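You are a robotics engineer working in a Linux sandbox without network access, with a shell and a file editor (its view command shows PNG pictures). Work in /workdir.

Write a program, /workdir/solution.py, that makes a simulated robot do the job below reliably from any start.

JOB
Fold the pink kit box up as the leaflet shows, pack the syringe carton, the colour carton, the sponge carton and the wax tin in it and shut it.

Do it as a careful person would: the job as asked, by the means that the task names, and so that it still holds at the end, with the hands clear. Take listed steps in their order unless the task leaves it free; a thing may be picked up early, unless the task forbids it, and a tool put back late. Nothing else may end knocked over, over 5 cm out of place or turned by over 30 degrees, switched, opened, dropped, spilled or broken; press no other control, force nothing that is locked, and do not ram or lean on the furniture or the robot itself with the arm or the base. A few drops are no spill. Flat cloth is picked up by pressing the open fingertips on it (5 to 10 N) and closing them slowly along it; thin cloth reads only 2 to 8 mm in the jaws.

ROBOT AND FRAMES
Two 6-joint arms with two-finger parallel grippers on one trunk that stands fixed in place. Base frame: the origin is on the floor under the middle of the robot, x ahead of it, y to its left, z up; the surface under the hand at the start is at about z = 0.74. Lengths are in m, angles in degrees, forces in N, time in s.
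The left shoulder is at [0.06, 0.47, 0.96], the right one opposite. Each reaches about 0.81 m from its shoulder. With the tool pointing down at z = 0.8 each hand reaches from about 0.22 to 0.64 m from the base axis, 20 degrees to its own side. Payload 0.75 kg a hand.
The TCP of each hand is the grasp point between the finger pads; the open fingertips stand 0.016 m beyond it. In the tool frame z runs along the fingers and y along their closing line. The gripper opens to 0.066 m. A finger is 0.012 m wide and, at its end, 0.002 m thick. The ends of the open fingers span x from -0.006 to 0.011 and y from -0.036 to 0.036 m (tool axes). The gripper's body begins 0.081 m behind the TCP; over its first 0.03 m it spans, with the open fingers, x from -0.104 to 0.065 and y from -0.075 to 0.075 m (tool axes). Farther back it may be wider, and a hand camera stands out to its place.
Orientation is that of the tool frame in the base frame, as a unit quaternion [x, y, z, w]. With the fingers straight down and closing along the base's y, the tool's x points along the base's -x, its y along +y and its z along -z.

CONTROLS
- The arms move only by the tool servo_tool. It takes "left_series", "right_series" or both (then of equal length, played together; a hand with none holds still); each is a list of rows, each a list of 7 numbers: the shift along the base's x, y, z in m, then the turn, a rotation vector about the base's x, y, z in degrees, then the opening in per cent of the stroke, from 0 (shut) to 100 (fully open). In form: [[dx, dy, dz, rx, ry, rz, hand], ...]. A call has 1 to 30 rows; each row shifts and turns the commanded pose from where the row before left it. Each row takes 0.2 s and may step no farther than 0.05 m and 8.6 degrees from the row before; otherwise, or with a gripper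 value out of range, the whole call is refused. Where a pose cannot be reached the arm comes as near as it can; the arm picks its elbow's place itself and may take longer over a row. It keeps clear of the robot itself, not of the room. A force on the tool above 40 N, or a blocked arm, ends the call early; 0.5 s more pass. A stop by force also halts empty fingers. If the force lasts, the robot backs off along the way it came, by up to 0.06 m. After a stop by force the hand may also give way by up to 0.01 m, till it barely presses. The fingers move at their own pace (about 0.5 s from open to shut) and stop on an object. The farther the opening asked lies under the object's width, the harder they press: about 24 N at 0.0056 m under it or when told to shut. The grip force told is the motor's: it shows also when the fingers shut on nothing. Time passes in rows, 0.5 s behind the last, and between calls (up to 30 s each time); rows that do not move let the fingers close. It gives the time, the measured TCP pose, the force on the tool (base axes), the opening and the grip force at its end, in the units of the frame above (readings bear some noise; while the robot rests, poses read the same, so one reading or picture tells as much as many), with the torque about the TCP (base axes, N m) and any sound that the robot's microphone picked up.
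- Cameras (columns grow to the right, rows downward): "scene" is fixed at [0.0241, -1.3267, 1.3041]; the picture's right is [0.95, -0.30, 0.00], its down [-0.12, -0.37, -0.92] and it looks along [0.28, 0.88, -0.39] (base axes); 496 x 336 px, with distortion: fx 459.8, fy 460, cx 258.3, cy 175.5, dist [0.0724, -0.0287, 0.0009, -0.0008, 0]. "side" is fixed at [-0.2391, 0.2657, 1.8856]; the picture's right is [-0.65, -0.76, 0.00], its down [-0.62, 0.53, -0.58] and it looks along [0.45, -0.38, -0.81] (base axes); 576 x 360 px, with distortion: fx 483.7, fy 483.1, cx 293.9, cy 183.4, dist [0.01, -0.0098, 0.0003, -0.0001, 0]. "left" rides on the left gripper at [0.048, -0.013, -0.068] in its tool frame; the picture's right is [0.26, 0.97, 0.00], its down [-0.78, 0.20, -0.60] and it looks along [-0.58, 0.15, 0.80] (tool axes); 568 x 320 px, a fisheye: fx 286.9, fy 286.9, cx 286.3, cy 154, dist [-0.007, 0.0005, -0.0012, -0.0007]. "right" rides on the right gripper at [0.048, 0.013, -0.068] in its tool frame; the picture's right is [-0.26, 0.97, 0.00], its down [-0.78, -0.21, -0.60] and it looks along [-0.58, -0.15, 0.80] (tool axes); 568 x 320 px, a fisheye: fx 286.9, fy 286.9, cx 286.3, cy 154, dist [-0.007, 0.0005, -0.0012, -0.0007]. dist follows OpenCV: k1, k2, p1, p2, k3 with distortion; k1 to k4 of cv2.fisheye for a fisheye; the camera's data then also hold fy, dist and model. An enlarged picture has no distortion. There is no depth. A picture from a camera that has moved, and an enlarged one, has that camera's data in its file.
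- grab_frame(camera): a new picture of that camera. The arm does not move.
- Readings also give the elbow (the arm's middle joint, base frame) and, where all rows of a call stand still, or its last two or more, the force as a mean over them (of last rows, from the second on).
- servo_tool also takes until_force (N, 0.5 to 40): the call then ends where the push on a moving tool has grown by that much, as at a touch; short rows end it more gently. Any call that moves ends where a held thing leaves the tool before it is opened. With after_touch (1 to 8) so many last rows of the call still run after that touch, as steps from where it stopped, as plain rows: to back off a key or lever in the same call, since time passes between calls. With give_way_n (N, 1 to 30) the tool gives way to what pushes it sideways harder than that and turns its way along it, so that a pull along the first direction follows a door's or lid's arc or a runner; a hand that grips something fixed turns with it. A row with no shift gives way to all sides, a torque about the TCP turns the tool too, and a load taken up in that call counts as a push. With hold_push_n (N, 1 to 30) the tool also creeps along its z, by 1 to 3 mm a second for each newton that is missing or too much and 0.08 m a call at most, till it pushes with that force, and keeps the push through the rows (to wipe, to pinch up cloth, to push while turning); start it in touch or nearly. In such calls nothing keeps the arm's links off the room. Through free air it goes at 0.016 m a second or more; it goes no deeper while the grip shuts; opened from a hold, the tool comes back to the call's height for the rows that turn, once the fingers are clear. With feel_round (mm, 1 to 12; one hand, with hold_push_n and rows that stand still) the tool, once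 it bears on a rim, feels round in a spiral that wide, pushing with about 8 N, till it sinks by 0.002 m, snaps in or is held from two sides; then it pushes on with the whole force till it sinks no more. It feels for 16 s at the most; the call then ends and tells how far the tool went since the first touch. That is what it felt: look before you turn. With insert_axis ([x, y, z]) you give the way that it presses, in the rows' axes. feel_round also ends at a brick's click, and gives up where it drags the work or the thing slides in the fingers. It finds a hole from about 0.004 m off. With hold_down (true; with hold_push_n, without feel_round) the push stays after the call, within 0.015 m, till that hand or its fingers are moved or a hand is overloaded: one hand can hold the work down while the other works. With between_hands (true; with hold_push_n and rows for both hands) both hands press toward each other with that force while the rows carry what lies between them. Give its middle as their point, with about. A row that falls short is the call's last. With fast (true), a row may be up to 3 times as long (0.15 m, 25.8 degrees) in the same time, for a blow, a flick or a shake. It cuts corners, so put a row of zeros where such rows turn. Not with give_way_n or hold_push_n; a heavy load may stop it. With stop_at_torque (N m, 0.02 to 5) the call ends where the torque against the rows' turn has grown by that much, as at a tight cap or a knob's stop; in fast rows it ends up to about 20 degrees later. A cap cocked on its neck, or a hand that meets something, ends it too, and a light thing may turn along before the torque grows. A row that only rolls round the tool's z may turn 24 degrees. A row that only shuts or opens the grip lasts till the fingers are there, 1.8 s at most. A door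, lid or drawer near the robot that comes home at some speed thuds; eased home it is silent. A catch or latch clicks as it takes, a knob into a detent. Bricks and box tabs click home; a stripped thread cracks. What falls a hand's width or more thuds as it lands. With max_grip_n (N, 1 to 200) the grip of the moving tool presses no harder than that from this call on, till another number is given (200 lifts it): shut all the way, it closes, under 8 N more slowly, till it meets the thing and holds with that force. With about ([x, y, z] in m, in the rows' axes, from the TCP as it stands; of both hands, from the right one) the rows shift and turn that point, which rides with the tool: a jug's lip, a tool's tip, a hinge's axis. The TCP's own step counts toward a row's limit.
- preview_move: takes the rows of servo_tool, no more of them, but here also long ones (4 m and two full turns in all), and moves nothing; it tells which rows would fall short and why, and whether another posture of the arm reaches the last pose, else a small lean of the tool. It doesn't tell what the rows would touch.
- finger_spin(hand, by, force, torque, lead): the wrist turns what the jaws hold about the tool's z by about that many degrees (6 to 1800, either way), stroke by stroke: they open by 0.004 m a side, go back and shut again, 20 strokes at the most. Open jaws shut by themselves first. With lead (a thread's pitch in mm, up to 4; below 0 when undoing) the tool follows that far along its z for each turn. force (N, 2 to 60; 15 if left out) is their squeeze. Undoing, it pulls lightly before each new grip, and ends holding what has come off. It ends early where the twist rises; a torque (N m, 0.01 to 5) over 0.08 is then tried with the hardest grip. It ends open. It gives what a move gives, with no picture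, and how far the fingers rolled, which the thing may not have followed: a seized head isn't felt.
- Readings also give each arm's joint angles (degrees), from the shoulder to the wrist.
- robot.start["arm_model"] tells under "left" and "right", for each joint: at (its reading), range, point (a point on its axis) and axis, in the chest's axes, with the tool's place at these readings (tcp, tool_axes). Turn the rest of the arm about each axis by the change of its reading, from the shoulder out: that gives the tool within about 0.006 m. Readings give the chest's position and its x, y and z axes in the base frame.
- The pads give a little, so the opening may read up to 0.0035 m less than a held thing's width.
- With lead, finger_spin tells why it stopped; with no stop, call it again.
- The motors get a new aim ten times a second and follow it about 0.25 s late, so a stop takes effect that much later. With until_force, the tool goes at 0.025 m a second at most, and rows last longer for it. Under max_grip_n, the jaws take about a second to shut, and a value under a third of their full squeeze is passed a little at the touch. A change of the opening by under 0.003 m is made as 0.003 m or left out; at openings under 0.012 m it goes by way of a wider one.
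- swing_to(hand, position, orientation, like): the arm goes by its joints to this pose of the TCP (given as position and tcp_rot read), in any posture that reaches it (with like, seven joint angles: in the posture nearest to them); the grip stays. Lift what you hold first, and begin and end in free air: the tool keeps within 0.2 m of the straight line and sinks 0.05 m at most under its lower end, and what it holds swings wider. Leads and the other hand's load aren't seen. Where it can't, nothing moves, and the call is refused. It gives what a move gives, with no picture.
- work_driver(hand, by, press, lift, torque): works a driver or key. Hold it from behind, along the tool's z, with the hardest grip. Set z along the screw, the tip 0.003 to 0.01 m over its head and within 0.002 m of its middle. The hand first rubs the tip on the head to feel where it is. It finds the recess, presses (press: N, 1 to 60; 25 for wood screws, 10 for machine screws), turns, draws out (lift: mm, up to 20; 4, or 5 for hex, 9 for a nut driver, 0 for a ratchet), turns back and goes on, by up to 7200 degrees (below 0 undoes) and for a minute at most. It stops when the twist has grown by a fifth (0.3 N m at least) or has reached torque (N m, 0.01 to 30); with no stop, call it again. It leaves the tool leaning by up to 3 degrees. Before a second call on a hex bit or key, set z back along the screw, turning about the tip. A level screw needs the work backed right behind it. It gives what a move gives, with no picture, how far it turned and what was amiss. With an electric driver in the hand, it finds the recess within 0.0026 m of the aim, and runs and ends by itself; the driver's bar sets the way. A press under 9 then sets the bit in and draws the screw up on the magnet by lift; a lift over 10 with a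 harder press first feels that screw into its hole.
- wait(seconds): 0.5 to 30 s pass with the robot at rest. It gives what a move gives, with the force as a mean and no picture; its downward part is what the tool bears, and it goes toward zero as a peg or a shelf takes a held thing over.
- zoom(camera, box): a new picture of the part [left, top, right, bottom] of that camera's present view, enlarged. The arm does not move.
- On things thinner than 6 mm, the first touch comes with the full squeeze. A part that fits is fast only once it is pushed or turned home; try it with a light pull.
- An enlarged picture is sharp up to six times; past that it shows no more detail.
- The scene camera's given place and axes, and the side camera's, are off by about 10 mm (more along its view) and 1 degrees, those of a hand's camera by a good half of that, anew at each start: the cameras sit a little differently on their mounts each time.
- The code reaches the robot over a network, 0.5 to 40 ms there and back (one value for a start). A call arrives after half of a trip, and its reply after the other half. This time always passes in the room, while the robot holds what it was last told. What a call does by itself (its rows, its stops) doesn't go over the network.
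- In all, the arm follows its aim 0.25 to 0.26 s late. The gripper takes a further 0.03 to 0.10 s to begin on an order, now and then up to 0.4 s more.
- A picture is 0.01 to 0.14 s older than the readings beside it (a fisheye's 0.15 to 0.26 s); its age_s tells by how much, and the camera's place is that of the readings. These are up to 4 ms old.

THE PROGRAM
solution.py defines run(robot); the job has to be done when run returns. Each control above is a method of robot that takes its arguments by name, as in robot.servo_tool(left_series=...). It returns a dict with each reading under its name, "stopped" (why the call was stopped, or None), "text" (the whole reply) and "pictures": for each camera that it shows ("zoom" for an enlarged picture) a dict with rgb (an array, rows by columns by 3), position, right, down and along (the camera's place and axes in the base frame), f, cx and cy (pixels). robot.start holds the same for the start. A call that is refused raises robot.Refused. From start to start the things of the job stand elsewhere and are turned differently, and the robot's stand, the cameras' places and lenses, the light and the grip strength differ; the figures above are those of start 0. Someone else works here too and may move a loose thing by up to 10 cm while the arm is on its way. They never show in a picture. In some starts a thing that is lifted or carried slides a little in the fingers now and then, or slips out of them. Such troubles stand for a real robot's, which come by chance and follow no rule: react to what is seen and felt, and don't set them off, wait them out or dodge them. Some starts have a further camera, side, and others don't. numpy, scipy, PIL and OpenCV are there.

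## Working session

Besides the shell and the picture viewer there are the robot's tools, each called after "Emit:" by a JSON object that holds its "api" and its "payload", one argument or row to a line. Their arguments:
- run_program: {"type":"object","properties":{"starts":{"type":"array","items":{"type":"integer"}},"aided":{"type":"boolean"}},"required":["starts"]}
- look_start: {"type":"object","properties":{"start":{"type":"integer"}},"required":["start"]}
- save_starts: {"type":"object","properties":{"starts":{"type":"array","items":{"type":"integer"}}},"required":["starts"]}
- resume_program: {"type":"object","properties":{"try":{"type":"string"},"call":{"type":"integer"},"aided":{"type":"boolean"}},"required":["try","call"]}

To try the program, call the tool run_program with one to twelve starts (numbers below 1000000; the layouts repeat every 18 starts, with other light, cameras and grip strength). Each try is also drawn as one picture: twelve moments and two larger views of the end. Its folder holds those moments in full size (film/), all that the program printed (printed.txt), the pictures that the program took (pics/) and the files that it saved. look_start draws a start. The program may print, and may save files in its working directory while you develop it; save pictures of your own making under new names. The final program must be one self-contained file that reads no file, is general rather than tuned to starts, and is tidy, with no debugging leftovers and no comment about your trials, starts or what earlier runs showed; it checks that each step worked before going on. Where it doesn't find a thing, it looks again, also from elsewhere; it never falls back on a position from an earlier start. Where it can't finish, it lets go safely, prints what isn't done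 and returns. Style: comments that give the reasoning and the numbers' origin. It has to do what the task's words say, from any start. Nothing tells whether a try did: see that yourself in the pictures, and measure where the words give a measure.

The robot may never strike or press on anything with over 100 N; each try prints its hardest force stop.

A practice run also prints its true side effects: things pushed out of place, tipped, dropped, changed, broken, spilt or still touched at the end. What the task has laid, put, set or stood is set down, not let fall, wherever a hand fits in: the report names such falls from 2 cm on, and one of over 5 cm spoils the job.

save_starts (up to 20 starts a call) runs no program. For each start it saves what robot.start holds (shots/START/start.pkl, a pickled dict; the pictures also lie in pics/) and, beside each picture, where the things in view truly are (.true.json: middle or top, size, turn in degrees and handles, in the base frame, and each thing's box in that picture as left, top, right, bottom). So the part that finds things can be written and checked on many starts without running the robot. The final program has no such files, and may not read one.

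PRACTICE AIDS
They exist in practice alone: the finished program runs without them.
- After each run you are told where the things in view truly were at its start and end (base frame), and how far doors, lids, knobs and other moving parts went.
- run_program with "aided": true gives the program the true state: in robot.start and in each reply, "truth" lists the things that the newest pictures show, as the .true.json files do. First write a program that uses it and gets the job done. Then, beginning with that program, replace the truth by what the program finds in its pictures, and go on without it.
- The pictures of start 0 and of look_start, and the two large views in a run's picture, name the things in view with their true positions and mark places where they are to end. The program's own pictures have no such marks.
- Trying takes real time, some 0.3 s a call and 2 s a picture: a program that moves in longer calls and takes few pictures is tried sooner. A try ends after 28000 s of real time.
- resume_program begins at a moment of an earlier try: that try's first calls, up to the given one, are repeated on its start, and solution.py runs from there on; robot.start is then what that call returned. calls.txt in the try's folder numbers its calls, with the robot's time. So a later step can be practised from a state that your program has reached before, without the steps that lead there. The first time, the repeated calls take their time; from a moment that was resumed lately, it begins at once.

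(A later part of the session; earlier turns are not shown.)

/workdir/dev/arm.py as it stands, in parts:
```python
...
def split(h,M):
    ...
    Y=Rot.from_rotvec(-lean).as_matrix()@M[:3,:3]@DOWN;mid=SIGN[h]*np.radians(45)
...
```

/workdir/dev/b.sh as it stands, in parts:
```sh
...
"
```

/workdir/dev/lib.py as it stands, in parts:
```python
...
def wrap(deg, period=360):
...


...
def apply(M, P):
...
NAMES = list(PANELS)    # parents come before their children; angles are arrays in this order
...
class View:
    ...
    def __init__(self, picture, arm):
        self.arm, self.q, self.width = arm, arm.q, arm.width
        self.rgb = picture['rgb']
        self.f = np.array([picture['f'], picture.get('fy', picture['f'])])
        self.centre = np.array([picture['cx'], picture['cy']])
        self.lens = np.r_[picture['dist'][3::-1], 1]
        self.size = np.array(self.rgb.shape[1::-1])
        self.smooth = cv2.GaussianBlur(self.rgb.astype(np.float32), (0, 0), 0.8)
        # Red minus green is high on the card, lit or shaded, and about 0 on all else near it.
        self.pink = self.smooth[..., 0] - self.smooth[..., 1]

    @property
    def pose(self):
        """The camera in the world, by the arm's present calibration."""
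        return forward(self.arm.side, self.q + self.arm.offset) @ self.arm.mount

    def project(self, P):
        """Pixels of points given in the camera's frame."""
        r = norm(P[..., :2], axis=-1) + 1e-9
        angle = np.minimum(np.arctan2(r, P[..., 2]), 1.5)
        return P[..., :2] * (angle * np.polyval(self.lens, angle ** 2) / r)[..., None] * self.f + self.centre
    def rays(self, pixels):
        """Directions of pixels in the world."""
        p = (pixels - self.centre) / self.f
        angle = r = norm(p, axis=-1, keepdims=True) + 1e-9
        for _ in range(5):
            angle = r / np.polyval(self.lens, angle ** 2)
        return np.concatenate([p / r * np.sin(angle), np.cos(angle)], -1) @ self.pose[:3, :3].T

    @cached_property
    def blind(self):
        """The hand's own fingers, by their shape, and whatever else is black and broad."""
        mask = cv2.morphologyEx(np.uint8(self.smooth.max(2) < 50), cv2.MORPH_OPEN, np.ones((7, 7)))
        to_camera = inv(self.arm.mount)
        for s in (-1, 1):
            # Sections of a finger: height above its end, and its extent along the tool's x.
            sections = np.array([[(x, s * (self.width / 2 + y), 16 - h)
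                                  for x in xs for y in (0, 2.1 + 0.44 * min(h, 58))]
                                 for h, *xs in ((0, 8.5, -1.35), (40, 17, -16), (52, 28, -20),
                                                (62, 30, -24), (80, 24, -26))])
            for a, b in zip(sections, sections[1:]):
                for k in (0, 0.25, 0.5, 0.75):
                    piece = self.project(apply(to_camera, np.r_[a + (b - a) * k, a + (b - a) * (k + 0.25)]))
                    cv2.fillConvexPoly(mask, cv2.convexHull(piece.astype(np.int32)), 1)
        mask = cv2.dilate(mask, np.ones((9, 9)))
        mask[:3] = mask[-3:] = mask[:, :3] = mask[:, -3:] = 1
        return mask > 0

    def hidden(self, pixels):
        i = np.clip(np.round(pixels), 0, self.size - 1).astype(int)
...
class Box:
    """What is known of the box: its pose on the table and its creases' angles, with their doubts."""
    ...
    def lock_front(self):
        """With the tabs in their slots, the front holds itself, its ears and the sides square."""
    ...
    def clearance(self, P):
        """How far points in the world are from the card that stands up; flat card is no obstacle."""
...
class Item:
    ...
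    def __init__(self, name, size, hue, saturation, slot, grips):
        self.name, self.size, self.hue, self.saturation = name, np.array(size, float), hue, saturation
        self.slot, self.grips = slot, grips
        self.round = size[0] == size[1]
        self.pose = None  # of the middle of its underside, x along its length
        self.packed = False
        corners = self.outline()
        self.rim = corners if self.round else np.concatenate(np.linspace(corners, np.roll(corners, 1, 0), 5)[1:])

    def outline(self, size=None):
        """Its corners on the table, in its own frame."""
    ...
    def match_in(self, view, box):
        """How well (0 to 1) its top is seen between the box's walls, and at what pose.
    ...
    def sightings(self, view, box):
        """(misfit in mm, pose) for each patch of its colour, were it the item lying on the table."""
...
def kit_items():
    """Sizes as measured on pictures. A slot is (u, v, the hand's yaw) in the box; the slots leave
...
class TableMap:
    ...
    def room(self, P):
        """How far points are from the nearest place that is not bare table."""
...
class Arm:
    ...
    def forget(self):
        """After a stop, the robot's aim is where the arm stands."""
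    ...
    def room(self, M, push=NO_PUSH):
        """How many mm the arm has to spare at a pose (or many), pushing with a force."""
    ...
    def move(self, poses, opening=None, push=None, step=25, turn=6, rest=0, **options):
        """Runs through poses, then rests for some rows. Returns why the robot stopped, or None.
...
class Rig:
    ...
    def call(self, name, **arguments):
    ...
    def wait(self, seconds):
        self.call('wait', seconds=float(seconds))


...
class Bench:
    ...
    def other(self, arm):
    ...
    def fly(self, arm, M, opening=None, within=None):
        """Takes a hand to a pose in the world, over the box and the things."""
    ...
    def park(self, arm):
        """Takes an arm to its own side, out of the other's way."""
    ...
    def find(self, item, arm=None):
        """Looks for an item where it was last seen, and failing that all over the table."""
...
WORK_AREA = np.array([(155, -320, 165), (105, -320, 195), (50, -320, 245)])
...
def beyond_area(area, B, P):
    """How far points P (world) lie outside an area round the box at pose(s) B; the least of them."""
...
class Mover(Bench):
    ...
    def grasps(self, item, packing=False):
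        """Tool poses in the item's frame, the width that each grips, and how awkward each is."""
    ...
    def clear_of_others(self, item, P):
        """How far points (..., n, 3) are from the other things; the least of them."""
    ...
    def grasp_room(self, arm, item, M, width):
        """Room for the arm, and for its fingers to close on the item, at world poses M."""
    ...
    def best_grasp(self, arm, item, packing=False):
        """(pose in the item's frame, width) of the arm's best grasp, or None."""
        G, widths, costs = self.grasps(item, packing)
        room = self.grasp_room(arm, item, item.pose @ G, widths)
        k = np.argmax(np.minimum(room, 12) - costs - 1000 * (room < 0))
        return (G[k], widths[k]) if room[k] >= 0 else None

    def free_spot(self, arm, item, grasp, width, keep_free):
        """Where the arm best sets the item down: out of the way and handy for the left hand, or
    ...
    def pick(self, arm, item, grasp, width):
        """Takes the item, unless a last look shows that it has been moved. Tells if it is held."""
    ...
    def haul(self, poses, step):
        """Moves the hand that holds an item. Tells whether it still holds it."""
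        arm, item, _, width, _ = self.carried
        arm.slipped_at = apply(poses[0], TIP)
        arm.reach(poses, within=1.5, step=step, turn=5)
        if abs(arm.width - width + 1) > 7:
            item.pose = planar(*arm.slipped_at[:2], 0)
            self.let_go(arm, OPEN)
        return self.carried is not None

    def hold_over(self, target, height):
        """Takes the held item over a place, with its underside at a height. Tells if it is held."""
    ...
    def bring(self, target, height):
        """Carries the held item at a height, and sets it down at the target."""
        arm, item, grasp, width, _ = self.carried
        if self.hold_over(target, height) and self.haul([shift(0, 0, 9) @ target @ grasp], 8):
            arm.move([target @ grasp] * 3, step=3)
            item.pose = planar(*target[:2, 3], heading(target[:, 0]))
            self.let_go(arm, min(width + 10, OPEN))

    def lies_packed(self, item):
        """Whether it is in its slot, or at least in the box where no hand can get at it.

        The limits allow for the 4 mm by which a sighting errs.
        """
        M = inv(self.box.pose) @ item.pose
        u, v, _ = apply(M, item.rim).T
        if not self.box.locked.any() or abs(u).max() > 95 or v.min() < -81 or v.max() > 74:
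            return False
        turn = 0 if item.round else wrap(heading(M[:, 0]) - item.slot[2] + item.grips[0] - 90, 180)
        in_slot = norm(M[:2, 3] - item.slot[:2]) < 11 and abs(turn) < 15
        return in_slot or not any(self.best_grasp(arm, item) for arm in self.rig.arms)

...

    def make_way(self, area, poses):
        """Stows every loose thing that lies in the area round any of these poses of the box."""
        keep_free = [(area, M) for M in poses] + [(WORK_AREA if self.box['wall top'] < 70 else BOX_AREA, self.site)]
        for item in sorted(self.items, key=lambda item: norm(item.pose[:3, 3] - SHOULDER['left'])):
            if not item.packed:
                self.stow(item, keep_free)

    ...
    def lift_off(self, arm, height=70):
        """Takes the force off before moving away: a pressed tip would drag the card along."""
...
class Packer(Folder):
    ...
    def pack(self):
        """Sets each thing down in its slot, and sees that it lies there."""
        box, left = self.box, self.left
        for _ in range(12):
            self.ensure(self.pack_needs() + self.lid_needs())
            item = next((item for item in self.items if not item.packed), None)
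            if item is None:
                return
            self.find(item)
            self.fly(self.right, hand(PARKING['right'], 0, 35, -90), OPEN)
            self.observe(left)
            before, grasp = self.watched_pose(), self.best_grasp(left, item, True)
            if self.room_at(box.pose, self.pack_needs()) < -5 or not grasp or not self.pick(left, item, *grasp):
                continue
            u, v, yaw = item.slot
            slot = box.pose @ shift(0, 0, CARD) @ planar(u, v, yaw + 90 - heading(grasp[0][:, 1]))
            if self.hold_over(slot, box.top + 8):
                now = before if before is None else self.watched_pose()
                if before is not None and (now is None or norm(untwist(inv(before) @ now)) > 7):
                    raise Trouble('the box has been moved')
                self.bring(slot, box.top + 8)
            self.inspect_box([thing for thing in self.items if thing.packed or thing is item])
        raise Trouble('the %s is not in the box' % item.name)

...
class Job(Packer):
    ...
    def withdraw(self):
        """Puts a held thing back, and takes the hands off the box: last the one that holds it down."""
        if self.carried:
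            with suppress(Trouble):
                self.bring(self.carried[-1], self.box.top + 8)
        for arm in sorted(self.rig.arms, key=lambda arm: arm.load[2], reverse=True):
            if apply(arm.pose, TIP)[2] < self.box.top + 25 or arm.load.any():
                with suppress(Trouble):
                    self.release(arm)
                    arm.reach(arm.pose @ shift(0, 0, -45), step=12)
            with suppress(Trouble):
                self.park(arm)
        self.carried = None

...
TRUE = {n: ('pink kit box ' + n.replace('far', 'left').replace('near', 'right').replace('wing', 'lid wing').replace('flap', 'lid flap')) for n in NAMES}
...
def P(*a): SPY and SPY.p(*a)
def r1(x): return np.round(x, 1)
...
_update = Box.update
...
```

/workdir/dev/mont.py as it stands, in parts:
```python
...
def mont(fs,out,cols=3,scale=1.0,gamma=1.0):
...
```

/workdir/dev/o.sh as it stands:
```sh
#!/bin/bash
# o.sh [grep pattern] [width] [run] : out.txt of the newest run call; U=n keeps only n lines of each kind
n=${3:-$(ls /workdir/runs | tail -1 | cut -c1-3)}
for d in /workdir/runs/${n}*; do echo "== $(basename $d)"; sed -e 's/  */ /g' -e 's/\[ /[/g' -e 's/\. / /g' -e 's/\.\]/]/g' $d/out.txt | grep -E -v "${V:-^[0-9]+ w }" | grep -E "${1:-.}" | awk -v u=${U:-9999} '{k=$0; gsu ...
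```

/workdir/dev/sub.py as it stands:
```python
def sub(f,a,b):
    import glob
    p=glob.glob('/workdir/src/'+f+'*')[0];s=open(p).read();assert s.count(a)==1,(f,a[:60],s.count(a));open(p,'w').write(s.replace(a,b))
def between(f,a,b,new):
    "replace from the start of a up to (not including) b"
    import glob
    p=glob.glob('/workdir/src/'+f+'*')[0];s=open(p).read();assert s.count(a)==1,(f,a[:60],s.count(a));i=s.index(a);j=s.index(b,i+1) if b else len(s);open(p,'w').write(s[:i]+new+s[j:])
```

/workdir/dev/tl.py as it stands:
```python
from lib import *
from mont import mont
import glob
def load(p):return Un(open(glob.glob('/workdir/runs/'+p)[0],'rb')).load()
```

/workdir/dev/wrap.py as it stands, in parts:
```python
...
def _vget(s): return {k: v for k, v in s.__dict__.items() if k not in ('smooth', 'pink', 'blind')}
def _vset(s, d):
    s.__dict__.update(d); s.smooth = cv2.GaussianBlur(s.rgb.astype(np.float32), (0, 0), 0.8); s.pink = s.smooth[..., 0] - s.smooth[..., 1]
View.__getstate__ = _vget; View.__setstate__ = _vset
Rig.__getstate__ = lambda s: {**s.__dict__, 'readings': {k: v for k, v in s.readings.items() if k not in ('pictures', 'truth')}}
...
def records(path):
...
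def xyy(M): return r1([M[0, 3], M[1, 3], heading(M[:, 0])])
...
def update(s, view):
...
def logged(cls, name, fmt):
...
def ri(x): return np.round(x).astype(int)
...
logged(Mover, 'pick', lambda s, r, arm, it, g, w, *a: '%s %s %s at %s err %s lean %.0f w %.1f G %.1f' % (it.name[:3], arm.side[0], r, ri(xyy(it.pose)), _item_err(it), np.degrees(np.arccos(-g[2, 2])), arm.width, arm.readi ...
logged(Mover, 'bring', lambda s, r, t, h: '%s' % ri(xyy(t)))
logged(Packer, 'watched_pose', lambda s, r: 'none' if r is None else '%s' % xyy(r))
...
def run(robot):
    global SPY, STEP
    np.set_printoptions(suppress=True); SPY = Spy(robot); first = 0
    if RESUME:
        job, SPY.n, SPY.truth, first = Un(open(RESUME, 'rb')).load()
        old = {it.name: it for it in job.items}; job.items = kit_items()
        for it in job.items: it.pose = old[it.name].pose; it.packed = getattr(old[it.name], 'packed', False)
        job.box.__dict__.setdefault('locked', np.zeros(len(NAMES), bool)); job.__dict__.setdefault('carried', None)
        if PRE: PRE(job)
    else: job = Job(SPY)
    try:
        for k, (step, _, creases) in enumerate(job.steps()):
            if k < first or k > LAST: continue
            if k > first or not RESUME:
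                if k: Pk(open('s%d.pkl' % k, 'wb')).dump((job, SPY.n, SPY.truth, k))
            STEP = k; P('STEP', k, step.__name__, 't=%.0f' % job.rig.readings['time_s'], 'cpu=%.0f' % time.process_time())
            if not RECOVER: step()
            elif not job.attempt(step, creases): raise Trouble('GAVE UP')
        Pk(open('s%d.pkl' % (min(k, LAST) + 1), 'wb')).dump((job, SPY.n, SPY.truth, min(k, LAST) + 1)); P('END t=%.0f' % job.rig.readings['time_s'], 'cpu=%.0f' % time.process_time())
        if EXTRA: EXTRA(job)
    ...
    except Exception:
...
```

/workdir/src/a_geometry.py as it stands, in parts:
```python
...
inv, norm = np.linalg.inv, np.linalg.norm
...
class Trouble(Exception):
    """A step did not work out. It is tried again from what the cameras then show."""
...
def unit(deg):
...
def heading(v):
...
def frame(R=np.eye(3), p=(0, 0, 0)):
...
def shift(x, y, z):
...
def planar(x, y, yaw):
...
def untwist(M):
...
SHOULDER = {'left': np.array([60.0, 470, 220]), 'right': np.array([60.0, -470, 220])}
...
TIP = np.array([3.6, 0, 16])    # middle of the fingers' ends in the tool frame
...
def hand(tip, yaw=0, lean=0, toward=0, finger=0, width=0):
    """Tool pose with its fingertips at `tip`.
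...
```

```bash
cd /workdir/runs; for d in 0[5-7]*; do [ -f $d/out.txt ] || continue; n=$(grep -c 'pick .* True' $d/out.txt); [ $n -gt 0 ] && echo "$d picks $n $(grep -B3 -E 'LOST' $d/out.txt | grep -oE 'pick ... . True|row [0-9]+|LOST' | tr '\n' ' ') k=$(grep -E 'pick .* True|LOST' $d/out.txt | grep -n LOST | cut -d: -f1 | tr '\n' ' ')"; done | tail -32; grep -c . /dev/null; grep -h -B1 -A1 "held thing left" 07[5-7]*/out.txt | grep -v -E ' w | see ' | cut -c1-90 | head -20
```

```text
055_start4 picks 3  k=
060_start4 picks 1  k=
063_start4 picks 2  k=
069_start4 picks 4  k=
073_start1 picks 4  k=
073_start3 picks 6  k=
073_start5 picks 3  k=
075_start1 picks 8  k=
075_start14 picks 2  k=
075_start2 picks 3  k=
075_start3 picks 6  k=
075_start5 picks 3  k=
075_start8 picks 6  k=
076_start0 picks 3  k=
076_start10 picks 10  k=
076_start11 picks 9  k=
076_start13 picks 6  k=
076_start16 picks 8  k=
076_start6 picks 10  k=
076_start7 picks 2  k=
077_start18 picks 8  k=
077_start25 picks 6  k=
077_start28 picks 7  k=
077_start29 picks 4  k=
077_start30 picks 6 pick col l True row 19 LOST  k=7 
077_start31 picks 9  k=
0
610   ! servo_tool stopped in row 1 (left hand): the held thing left the tool; the command
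--
503   ! servo_tool stopped in row 2 (left hand): the held thing left the tool; the command
--
602   ! servo_tool stopped in row 3 (right hand): the held thing left the tool; the comman
607 draw_arc fw 24 to 94
--
401   ! servo_tool stopped in row 11 (left hand): the held thing left the tool; the comman
--
325   ! servo_tool stopped in row 12 (left hand): the held thing left the tool; the comman
331 bring False [548 349   0]
--
501   ! servo_tool stopped in row 2 (left hand): the held thing left the tool; the command
504   ! servo_tool stopped in row 2 (left hand): the held thing left the tool; the command
--
525   ! servo_tool stopped in row 3 (right hand): the held thing left the tool; the comman
--
785   ! servo_tool stopped in row 1 (left hand): the held thing left the tool; the command
--
1052   ! servo_tool stopped in row 3 (right hand): the held thing left the tool; the comma
```

```bash
cd /workdir/dev; cat > /tmp/e.py <<'E'
from sub import *
between('c_',"        self.smooth = cv2.GaussianBlur","    @property\n    def pose",'''
    @cached_property
    def smooth(self):
        """The picture without its grain, and brightened if it is darker than the usual."""
        smooth = cv2.GaussianBlur(self.rgb.astype(np.float32), (0, 0), 0.8)
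        return smooth * np.float32(np.clip(175 / np.percentile(smooth.max(2), 88), 1, 2))

    @cached_property
    def pink(self):
        """Red minus green is high on the card, lit or shaded, and about 0 on all else near it."""
        return self.smooth[..., 0] - self.smooth[..., 1]

''')
sub('c_',"        mask = cv2.morphologyEx(np.uint8(self.smooth.max(2) < 50), cv2.MORPH_OPEN, np.ones((7, 7)))","        black = (self.smooth.max(2) < 50) & (np.ptp(self.smooth, axis=2) < 22)\n        mask = cv2.morphologyEx(np.uint8(black), cv2.MORPH_OPEN, np.ones((7, 7)))")
s=open('/workdir/dev/wrap.py').read()
i=s.index("def _vset");j=s.index("View.__getstate__")
s=s[:i]+"def _vset(s, d): s.__dict__.update(d)\n"+s[j:]
open('/workdir/dev/wrap.py','w').write(s)
E
PYTHONPATH=.:$PYTHONPATH python3 /tmp/e.py; ./b.sh; cat > /tmp/t.py <<'E'
from tl import *
ims=[]
for run,a,b in (('077_start30',1026,1038),('077_start28',1100,1125)):
  for r in records('/workdir/runs/%s/data.pkl'%run):
    if r[0]=='sight' and a<=r[1]<=b:
        _,n,view,name,pose,angles,T=r;box=Box();box.pose,box.angles=pose,angles
        it=[i for i in kit_items() if i.name==name][0]
        s,M=it.match_in(view,box)
        print(run,n,name[:3],ri(view.pose[:3,3]),'gain %.2f'%(view.smooth.mean()/view.rgb.mean()),'match %.2f'%s,ri(xyy(M)),[(round(float(m),1),ri(xyy(M)).tolist()) for m,M in it.sightings(view,box)])
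        if n in (1031,) or (run[-2:]=='28' and len(ims)<2):
            im=np.uint8(np.clip(view.smooth[...,::-1],0,255));im[view.blind]=im[view.blind]//2+np.uint8((90,0,0));ims.append(im)
mont(ims,'/workdir/v/m.png',2,1.0,0.8)
E
PYTHONPATH=.:$PYTHONPATH python3 /tmp/t.py
```

```text
077_start30 1027 syr [260  18 249] gain 1.21 match 0.92 [386 -16   4] [(1.3, [390, -18, 5])]
077_start30 1027 col [260  18 249] gain 1.21 match 0.73 [387  77  73] [(34.1, [309, 394, -2]), (7.7, [388, 83, 75])]
077_start30 1029 col [280  65 276] gain 1.15 match 0.67 [384  70  76] [(15.0, [212, 398, 5]), (5.9, [384, 79, 83])]
077_start30 1031 col [373 -13 165] gain 1.39 match 0.65 [377  72 100] [(8.2, [375, 96, 96])]
077_start30 1033 col [266  58 280] gain 1.22 match 0.68 [385  70  76] [(14.9, [214, 401, -2]), (6.1, [385, 79, 76])]
077_start30 1035 col [276  61 273] gain 1.11 match 0.68 [384  71  76] [(15.7, [212, 401, 0]), (6.0, [384, 79, 77])]
077_start30 1037 col [373 -11 166] gain 1.47 match 0.65 [377  72 100] [(8.4, [375, 96, 96])]
077_start28 1101 syr [300  66 253] gain 1.64 match 0.84 [418  31   0] [(1.4, [422, 30, 1])]
077_start28 1103 syr [309  17 276] gain 1.70 match 0.96 [417  31   0] [(1.4, [421, 32, -1])]
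077_start28 1105 syr [414 142 282] gain 1.59 match 0.82 [418  31   0] [(2.5, [420, 27, 2])]
077_start28 1105 syr [414 142 282] gain 1.59 match 0.82 [418  31   0] [(2.5, [420, 27, 2])]
077_start28 1107 syr [333  22 279] gain 1.67 match 0.77 [418  30   0] [(4.2, [417, 30, 1])]
077_start28 1109 syr [438 148 284] gain 1.67 match 0.78 [418  31   0] [(3.7, [417, 27, 1])]
077_start28 1109 syr [438 148 284] gain 1.67 match 0.78 [418  31   0] [(3.7, [417, 27, 1])]
```

```bash
cd /workdir/dev; cat > t_r.py <<'E'
# regression of Box.update on recorded views: old (no gain) against present
from tl import *
import lib
R=[]
for p in sorted(glob.glob('/workdir/runs/077*/data.pkl')+glob.glob('/workdir/runs/076_start1[036]/data.pkl')):
    R+=[(p.split('/')[-2],r) for k,r in enumerate(records(p)) if r[0]=='update' and k%5==0]
res=[]
for run,(_,n,view,before,T) in R:
    row=[]
    for old in (1,0):
        for k in ('smooth','pink','blind'):view.__dict__.pop(k,None)
        if old:view.smooth=cv2.GaussianBlur(view.rgb.astype(np.float32),(0,0),0.8)
        b=Box();b.pose,b.angles,b.doubt=[x.copy() for x in before]
        if b['front wall']==90 and b['wall top']==90:b.lock_front()
        ok=lib._update(b,view)
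        e=[abs(T[TRUE[x]]['now']-b[x]) for i,x in enumerate(NAMES) if i and TRUE[x] in T and b.doubt[i]<4 and not b.locked[i]]
        row+=[ok,b.fit.share,b.fit.found.sum(),max(e+[0]),b.doubt.sum()]
    res.append(row)
    if row[0]!=row[5] or abs(row[3]-row[8])>4:print(run,n,r1(np.array(row,float)))
a=np.array(res,float);print(len(a),a.mean(0).round(2))
E
time PYTHONPATH=.:$PYTHONPATH python3 t_r.py
```

```text
076_start10 917 [ 0.   0.5 27.   1.4 12.6  1.   0.6 28.   1.4 12.9]
261 [  0.98   0.82 172.23   1.72  20.94   0.98   0.83 173.75   1.72  20.87]
real	2m27.543s
user	2m24.725s
sys	0m1.875s
```

```bash
cd /workdir/dev; grep -B3 -A3 '40 N\|force' /workdir/runs/077_start29/out.txt | sed -e 's/  */ /g' | cut -c1-170 | head -12; sed -e 's/  */ /g' /workdir/runs/077_start29/out.txt | awk '$1<=215' | grep -v -E ' w | see '| cut -c1-120; cat > /tmp/t.py <<'E'
from tl import *
import lib
lib.SPY=type('S',(),{'p':lambda s,*a:print(*a),'fresh':{},'truth':{}})()
job=load('077_start29/t143.pkl')[0]
it=job.items[0];print([ri(xyy(i.pose)) for i in job.items],ri(xyy(job.rig.leaflet.pose)),job.rig.leaflet.half)
keep=[(WORK_AREA,M) for M in between(job.box.pose,job.site,5)]
for arm in job.rig.arms:
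    G,w,c=job.grasps(it);room=job.grasp_room(arm,it,it.pose@G,w);print(arm.side,'room',r1(np.sort(room)[-3:]), 'arm only',r1(arm.room(it.pose@G).max()))
    g=job.best_grasp(arm,it)
    if g:s=job.free_spot(arm,it,*g,keep);print(s is not None and xyy(s))
im=np.uint8(np.clip(job.table.spare*3,0,255));im=cv2.cvtColor(cv2.resize(im,None,fx=3,fy=3),cv2.COLOR_GRAY2BGR)
px=lambda P:np.int32((P[:,1::-1]-(-700,120))*0.75)
for i in job.items:cv2.polylines(im,[px(apply(i.pose,i.outline()))],True,(0,0,255))
for h,a,b in WORK_AREA:cv2.polylines(im,[px(apply(job.site,np.array([(h,a,0),(h,b,0),(-h,b,0),(-h,a,0)])))],True,(0,200,0))
L=job.rig.leaflet;cv2.polylines(im,[px(apply(L.pose,np.array([(L.half,0,0),(-L.half,0,0)])))],False,(255,0,0),2)
cv2.imwrite('/workdir/v/m.png',im[::-1,::-1])
E
PYTHONPATH=.:$PYTHONPATH python3 /tmp/t.py
```

```text
211 w r tip [76 -1 3] miss [1 1 0] F [ 4 0 14] w 65.6 G 0 draw_arc
212 w r tip [77 -1 3] miss [1 1 0] F [ 7 2 14] w 61.3 G 10 draw_arc
213 w r tip [80 -1 4] miss [0 1 0] F [ 5 2 14] w 53.5 G 7 draw_arc
214 ! wait stopped (right hand): the force on the tool passed its limit at 40 N (the readings are from after the stop); t
218 draw_arc fs -0 to 38
220 see r ok 189/0.90 [ 408 -204 11] err [-4.8 -0.4 0.6] fs=12(11)?7
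222 see r ok 147/0.88 [ 408 -203 10] err [-4.6 0.6 0.4] fs=12(11)?6
0 STEP 0 survey t=0 cpu=0
68 survey box [ 418 -327 10] err [-4.7 0. 0.1] leaflet [ 654 -279 87] n=16
68 STEP 1 clear_the_table t=125 cpu=8
68 best_place [390 -20 0] room 19
88 bring [284 216 0]
113 bring [488 216 0]
139 bring [584 156 120]
143 TROUBLE Trouble('the syringe carton could not be put out of the way') stow<make_way<clear_the_table<attempt
147 best_place [390 -20 0] room 19
149 TROUBLE Trouble('the syringe carton could not be put out of the way') stow<make_way<clear_the_table<attempt
153 best_place [390 -20 0] room 19
155 TROUBLE Trouble('the syringe carton could not be put out of the way') stow<make_way<clear_the_table<attempt
159 best_place [390 -20 0] room 19
186 bring [620 252 180]
189 STEP 2 fold_sides t=384 cpu=44
189 best_place [ 390 -130 0] room 20
189 best_place [ 410 -190 10] room 18
203 drag [412, -208, 11]
214 ! wait stopped (right hand): the force on the tool passed its limit at 40 N (the readings are from after the stop); 

[array([592, -39, 103]), array([286, 217,   0]), array([489, 215,   0]), array([582, 156, 120])] [ 654 -279   87] 239.09320432450858
left room [-32.8  -4.9  -0.4] arm only -0.4
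right room [-15.9  -6.9  -6.9] arm only -6.9
```

```bash
cd /workdir/dev; cat > /tmp/e.py <<'E'
from sub import *
sub('d_',"        self.packed = False\n","        self.packed = False\n        self.fallen = False  # it slipped from the fingers, and has not been set down since\n")
sub('e_',"""        self.call('wait', seconds=float(seconds))
""","""        stopped = self.call('wait', seconds=float(seconds))['stopped']
        for arm in self.arms:
            if stopped and arm.side in stopped:
                arm.forget()
""")
sub('g_',"""        return (G[k], widths[k]) if room[k] >= 0 else None""","""        return (G[k], widths[k]) if room[k] > -2 else None""")
sub('g_',"""        k = np.argmax(np.minimum(room, 12) - costs - 1000 * (room < 0))""","""        k = np.argmax(np.minimum(room, 12) - costs + 100 * np.minimum(room, 0))""")
sub('g_',"""            item.pose = planar(*arm.slipped_at[:2], 0)
""","""            item.pose, item.fallen = planar(*arm.slipped_at[:2], 0), True
""")
sub('g_',"""            item.pose = planar(*target[:2, 3], heading(target[:, 0]))
""","""            item.pose, item.fallen = planar(*target[:2, 3], heading(target[:, 0])), False
""")
between('g_',"    def lies_packed","    def make_way",'''    def rake(self, item):
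        """Draws an item 35 mm under the shut fingertips, to where it is easier to take.

        One that leans on a wall slides down flat on the way.
        """
        middle, ways = item.pose[:3, 3] * (1, 1, 0), np.c_[35 * unit(np.arange(0, 360, 20)), np.zeros(18)]
        ends = frame(p=ways) @ item.pose
        G, widths, _ = self.grasps(item)
        rim = apply(ends[:, None], item.rim)
        room = np.max([self.grasp_room(arm, item, ends[:, None] @ G, widths) for arm in self.rig.arms], (0, 2))
        way = ways[np.argmax(np.minimum(room, 5) + np.minimum(self.box.clearance(middle + ways), 60)
                             + 0.3 * np.minimum(self.clear_of_others(item, rim), 5)
                             - 1000 * (self.table.room(rim).min(-1) < 5))]
        for lean, arm, yaw in itertools.product((0, 20, 40, 55), self.rig.arms, (0, 45, -45, 90, -90)):
            M = hand(middle, yaw, lean, heading(SHOULDER[arm.side] - middle))
            if arm.room(frame(p=np.array([20 * Z, 80 * Z, way + 20 * Z])) @ M).min() > 0:
                break
        else:
            raise Trouble('neither arm reaches the %s' % item.name)
        self.park(self.other(arm))
        self.fly(arm, shift(0, 0, 75) @ M, 0, within=2)
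        drawn = 0
        for _ in range(35):
            # The aim stays a little under the tips, so they sink until they bear with some 7 N.
            height = apply(arm.pose, TIP)[2]
            arm.move([frame(p=way * drawn / 7 + (height - 1.5) * Z) @ M] * 3, push=-4 * Z)
            drawn += drawn > 0 or apply(arm.pose, TIP)[2] > height - 0.7
            if drawn > 7 or height < 13:
                break
        self.lift_off(arm)
        item.pose = frame(p=way * min(drawn / 7, 1)) @ item.pose

    def lies_packed(self, item):
        """Whether it was set down in its slot, or at least lies in the box where no hand can get at it.

        The limits allow for the 4 mm by which a sighting errs.
        """
        M = inv(self.box.pose) @ item.pose
        u, v, _ = apply(M, item.rim).T
        if item.fallen or not self.box.locked.any() or abs(u).max() > 95 or v.min() < -81 or v.max() > 74:
            return False
        turn = 0 if item.round else wrap(heading(M[:, 0]) - item.slot[2] + item.grips[0] - 90, 180)
        in_slot = norm(M[:2, 3] - item.slot[:2]) < 11 and abs(turn) < 15
        return in_slot or not any(self.best_grasp(arm, item) for arm in self.rig.arms)

    def stow(self, item, keep_free):
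        """Gets an item out of the areas given, to where the left hand can take it for packing."""
        def done():
            item.packed = self.lies_packed(item)
            away = min(beyond_area(area, M, apply(item.pose, item.rim)) for area, M in keep_free)
            return item.packed or away > -4 and not item.fallen and self.best_grasp(self.left, item, True)

        misses = rakes = 0
        if not done():
            self.find(item)
        for _ in range(10):
            if done():
                return
            grasps = [(arm, grasp) for arm in self.rig.arms if (grasp := self.best_grasp(arm, item))]
            if not grasps or misses == 2:
                self.rake(item)
                misses, rakes = 0, rakes + 1
                item.fallen &= rakes < 4  # it is flat by now, but too closely hemmed in to be lifted
            else:
                for arm, grasp in grasps:
                    spot = self.free_spot(arm, item, *grasp, keep_free)
                    if spot is not None and (item.fallen or norm(untwist(inv(spot) @ item.pose)) > 15):
                        break
                else:
                    break
                misses = 0 if self.pick(arm, item, *grasp) else misses + 1
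                if not misses:
                    self.bring(spot, 32 + (self.box.top if self.box.top > 10 else 0))
            self.find(item)
        if not done():
            raise Trouble('the %s could not be put out of the way' % item.name)

''')
sub('i_',"if self.hold_over(slot, box.top + 8):","if self.hold_over(slot, box.top + 12):")
sub('i_',"self.bring(slot, box.top + 8)","self.bring(slot, box.top + 12)")
sub('j_',"self.box.top + 8)","self.box.top + 12)")
s=open('/workdir/dev/wrap.py').read()
s=s.replace("it.packed = getattr(old[it.name], 'packed', False)","it.packed = getattr(old[it.name], 'packed', False); it.fallen = getattr(old[it.name], 'fallen', False)")
s=s.replace("logged(Mover, 'bring'","logged(Mover, 'rake', lambda s, r, it: '%s to %s' % (it.name[:3], ri(xyy(it.pose))))\nlogged(Mover, 'bring'")
open('/workdir/dev/wrap.py','w').write(s)
E
PYTHONPATH=.:$PYTHONPATH python3 /tmp/e.py; grep -n -A10 "^def frame" ../src/a_geometry.py; python3 --version; ./b.sh "RESUME='/workdir/runs/077_start30/t1069.pkl'" "def PRE(job): job.items[1].fallen=True"
```

```text
52:def frame(R=np.eye(3), p=(0, 0, 0)):
53-    p = np.asarray(p, float)
54-    M = np.zeros(np.broadcast_shapes(R.shape[:-2], p.shape[:-1]) + (4, 4))
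55-    M[..., :3, :3], M[..., :3, 3], M[..., 3, 3] = R, p, 1
56-    return M
57-
58-
59-def shift(x, y, z):
60-    return frame(p=(x, y, z))
61-
62-
Python 3.13.15
```

```bash
cd /workdir; wc -l src/*.py; tail -5 solution.py; ls runs | tail -5
```

```text
   143 src/a_geometry.py
   147 src/b_blank.py
   306 src/c_vision.py
   218 src/d_things.py
   297 src/e_arm.py
   161 src/f_bench.py
   393 src/g_mover.py
   490 src/h_fold.py
   199 src/i_lid.py
    72 src/j_job.py
  2426 total
        if LAST > 8: job.withdraw(); P('FINAL', *['%s=%.0f' % (short(n), SPY.truth[TRUE[n]]['now']) for n in NAMES[1:] if TRUE[n] in SPY.truth])
    except Exception:
        P('EXC', traceback.format_exc()[-700:]); Pk(open('sx.pkl', 'wb')).dump((job, SPY.n, SPY.truth, k))
RESUME='/workdir/runs/077_start30/t1069.pkl'
def PRE(job): job.items[1].fallen=True
079_start29
080_start29
081_start29
082_start29
083_start29
```

Emit:
{"api": "resume_program", "payload": {
  "try": "077_start30",
  "call": 1069,
  "aided": true
}}

```text
start 30: the program ran to its end; ended at 4095 s after 805 calls; force stops 0; side effects: none; picture: runs/084_start30/film.png
truly, at the start (base frame, m): pink kit box middle [0.264, -0.184, 0.741], turned -170.0 degrees; syringe carton middle [0.368, 0.061, 0.749], turned 7.0 degrees; pink kit box inside top [0.264, -0.185, 0.743], turned -170.0 degrees; colour carton middle [0.359, 0.231, 0.749], turned 80.0 degrees; sponge carton middle [0.495, 0.06, 0.749], turned 150.0 degrees; wax tin middle [0.243, 0.14, 0.749], turned -43.0 degrees; pink kit box inner wall middle [0.238, -0.032, 0.741], turned to 0.0 degrees (shut 90.0, open 0.0); pink kit box left front ear middle [0.36, -0.063, 0.741], turned to -0.0 degrees (shut 90.0, open 0.0); pink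 kit box wall top middle [0.242, -0.058, 0.741], turned to -0.0 degrees (shut 90.0, open 0.0); pink kit box left side middle [0.377, -0.164, 0.741], turned to 0.0 degrees (shut 90.0, open 0.0); pink kit box front wall middle [0.247, -0.085, 0.741], turned to -0.0 degrees (shut 90.0, open 0.0); pink kit box back wall middle [0.28, -0.282, 0.741], turned to -0.0 degrees (shut 90.0, open 0.0); pink kit box left back ear middle [0.394, -0.262, 0.741], turned to 0.0 degrees (shut 90.0, open 0.0); pink kit box right side middle [0.15, -0.203, 0.741], turned to 0.0 degrees (shut 90.0, open 0.0); pink kit box right back ear middle [0.167, -0.301, 0.741], turned to 0.0 degrees (shut 90.0, open 0.0); pink kit box lid middle [0.296, -0.376, 0.741], turned to 0.0 degrees (shut 90.0, open 0.0)
truly, at the end (base frame, m): pink kit box middle [0.373, 0.039, 0.741], turned -173.0 degrees; syringe carton middle [0.383, -0.012, 0.752], turned 7.0 degrees; pink kit box inside top [0.373, 0.038, 0.743], turned -173.0 degrees; colour carton middle [0.374, 0.061, 0.752], turned 97.0 degrees; sponge carton middle [0.42, 0.055, 0.752], turned 97.0 degrees; wax tin middle [0.318, 0.047, 0.752], turned 126.0 degrees; pink kit box wall top middle [0.364, 0.112, 0.789], turned to 90.3 degrees (shut 90.0, open 0.0); pink kit box right front ear middle [0.302, 0.104, 0.765], turned to 89.6 degrees (shut 90.0, open 0.0); pink kit box front wall middle [0.363, 0.116, 0.765], turned to 89.4 degrees (shut 90.0, open 0.0); pink kit box inner wall middle [0.364, 0.108, 0.765], turned to 88.8 degrees (shut 90.0, open 0.0); pink kit box lid flap middle [0.365, 0.104, 0.769], turned to 86.9 degrees (shut 90.0, open 0.0); pink kit box left front ear middle [0.426, 0.12, 0.765], turned to 89.6 degrees (shut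 90.0, open 0.0); box leaflet middle [0.625, -0.325, 0.873], turned -95.0 degrees; pink kit box lid middle [0.374, 0.032, 0.788], turned to 92.7 degrees (shut 90.0, open 0.0); pink kit box right lid wing middle [0.289, 0.025, 0.771], turned to 95.4 degrees (shut 90.0, open 0.0); pink kit box right side middle [0.282, 0.028, 0.765], turned to 89.4 degrees (shut 90.0, open 0.0)
truly, parts that move: pink kit box inner wall turns from 90 (shut) to 0 (open) degrees: 0 at the start, -0.1 to 126.4 on the way, 88.8 at the end; pink kit box left front ear turns from 90 (shut) to 0 (open) degrees: -0 at the start, -12.6 to 146.8 on the way, 89.6 at the end; pink kit box wall top turns from 90 (shut) to 0 (open) degrees: -0 at the start, -0 to 92.2 on the way, 90.3 at the end; pink kit box left side turns from 90 (shut) to 0 (open) degrees: 0 at the start, 0 to 140.5 on the way, 89.8 at the end; pink kit box front wall turns from 90 (shut) to 0 (open) degrees: -0 at the start, -0.1 to 92.3 on the way, 89.4 at the end; pink kit box back wall turns from 90 (shut) to 0 (open) degrees: -0 at the start, -0.7 to 90.6 on the way, 87.3 at the end; pink kit box left back ear turns from 90 (shut) to 0 (open) degrees: 0 at the start, -12.5 to 154.8 on the way, 89.4 at the end; pink kit box right side turns from 90 (shut) to 0 (open) degrees: 0 at the start, 0 to 145.6 on the way, 89.4 at the end
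```

```bash
cd /workdir/dev; U=3 ./o.sh 'rake|pick|bring|TROUBLE|EXC|FINAL|LOST' 160
```

```text
== 084_start30
1073 pick col l False at [377 72 100] err [3.7 -5.3 -2.8] lean 0 w 65.9 G 0.0
1077 pick col l False at [377 72 100] err [3.7 -5.3 -2.8] lean 0 w 65.9 G 0.0
1099 rake col to [367 41 76]
1109 pick col l True at [384 77 70] err [12.3 -0.8 -25.8] lean 0 w 44.9 G 5.2
1115 haul LOST
1115 bring [380 180 0]
1123 pick col l True at [376 53 112] err [2.1 -5.4 0.2] lean 0 w 41.2 G 6.8
1136 bring [380 180 0]
1153 pick col l True at [376 179 0] err [3.5 -5.4 0.4] lean 0 w 41.2 G 7.2
1169 bring [382 51 -86]
1185 pick spo l True at [582 236 60] err [4.6 -6.1 0.5] lean 0 w 54.9 G 6.6
1195 haul LOST
1296 pick spo l False at [512 107 96] err [7.2 -4.4 -0.9] lean 0 w 56.1 G 0.0
1333 pick spo l False at [515 106 96] err [6.7 -4.6 0.2] lean 0 w 56.0 G 0.2
1380 rake spo to [550 106 96]
1397 pick spo l False at [556 98 97] err [11.9 -7.8 -0.1] lean 15 w 55.4 G 0.1
1455 rake spo to [602 100 102]
1465 pick spo l True at [565 100 98] err ? lean 30 w 39.1 G 6.7
1497 pick spo l False at [560 184 92] err ? lean 0 w 65.9 G 0.0
1746 rake spo to [591 211 156]
1762 pick spo l True at [587 200 66] err ? lean 10 w 55.0 G 6.5
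1788 pick wax l True at [255 239 60] err [5.4 -5.2 0 ] lean 0 w 47.0 G 6.2
1874 FINAL fw=89 wt=90 iw=89 bw=87 lid=93 flap=87 fs=90 ffe=90 fbe=92 fw=97 ns=89 nfe=90 nbe=89 nw=95
```

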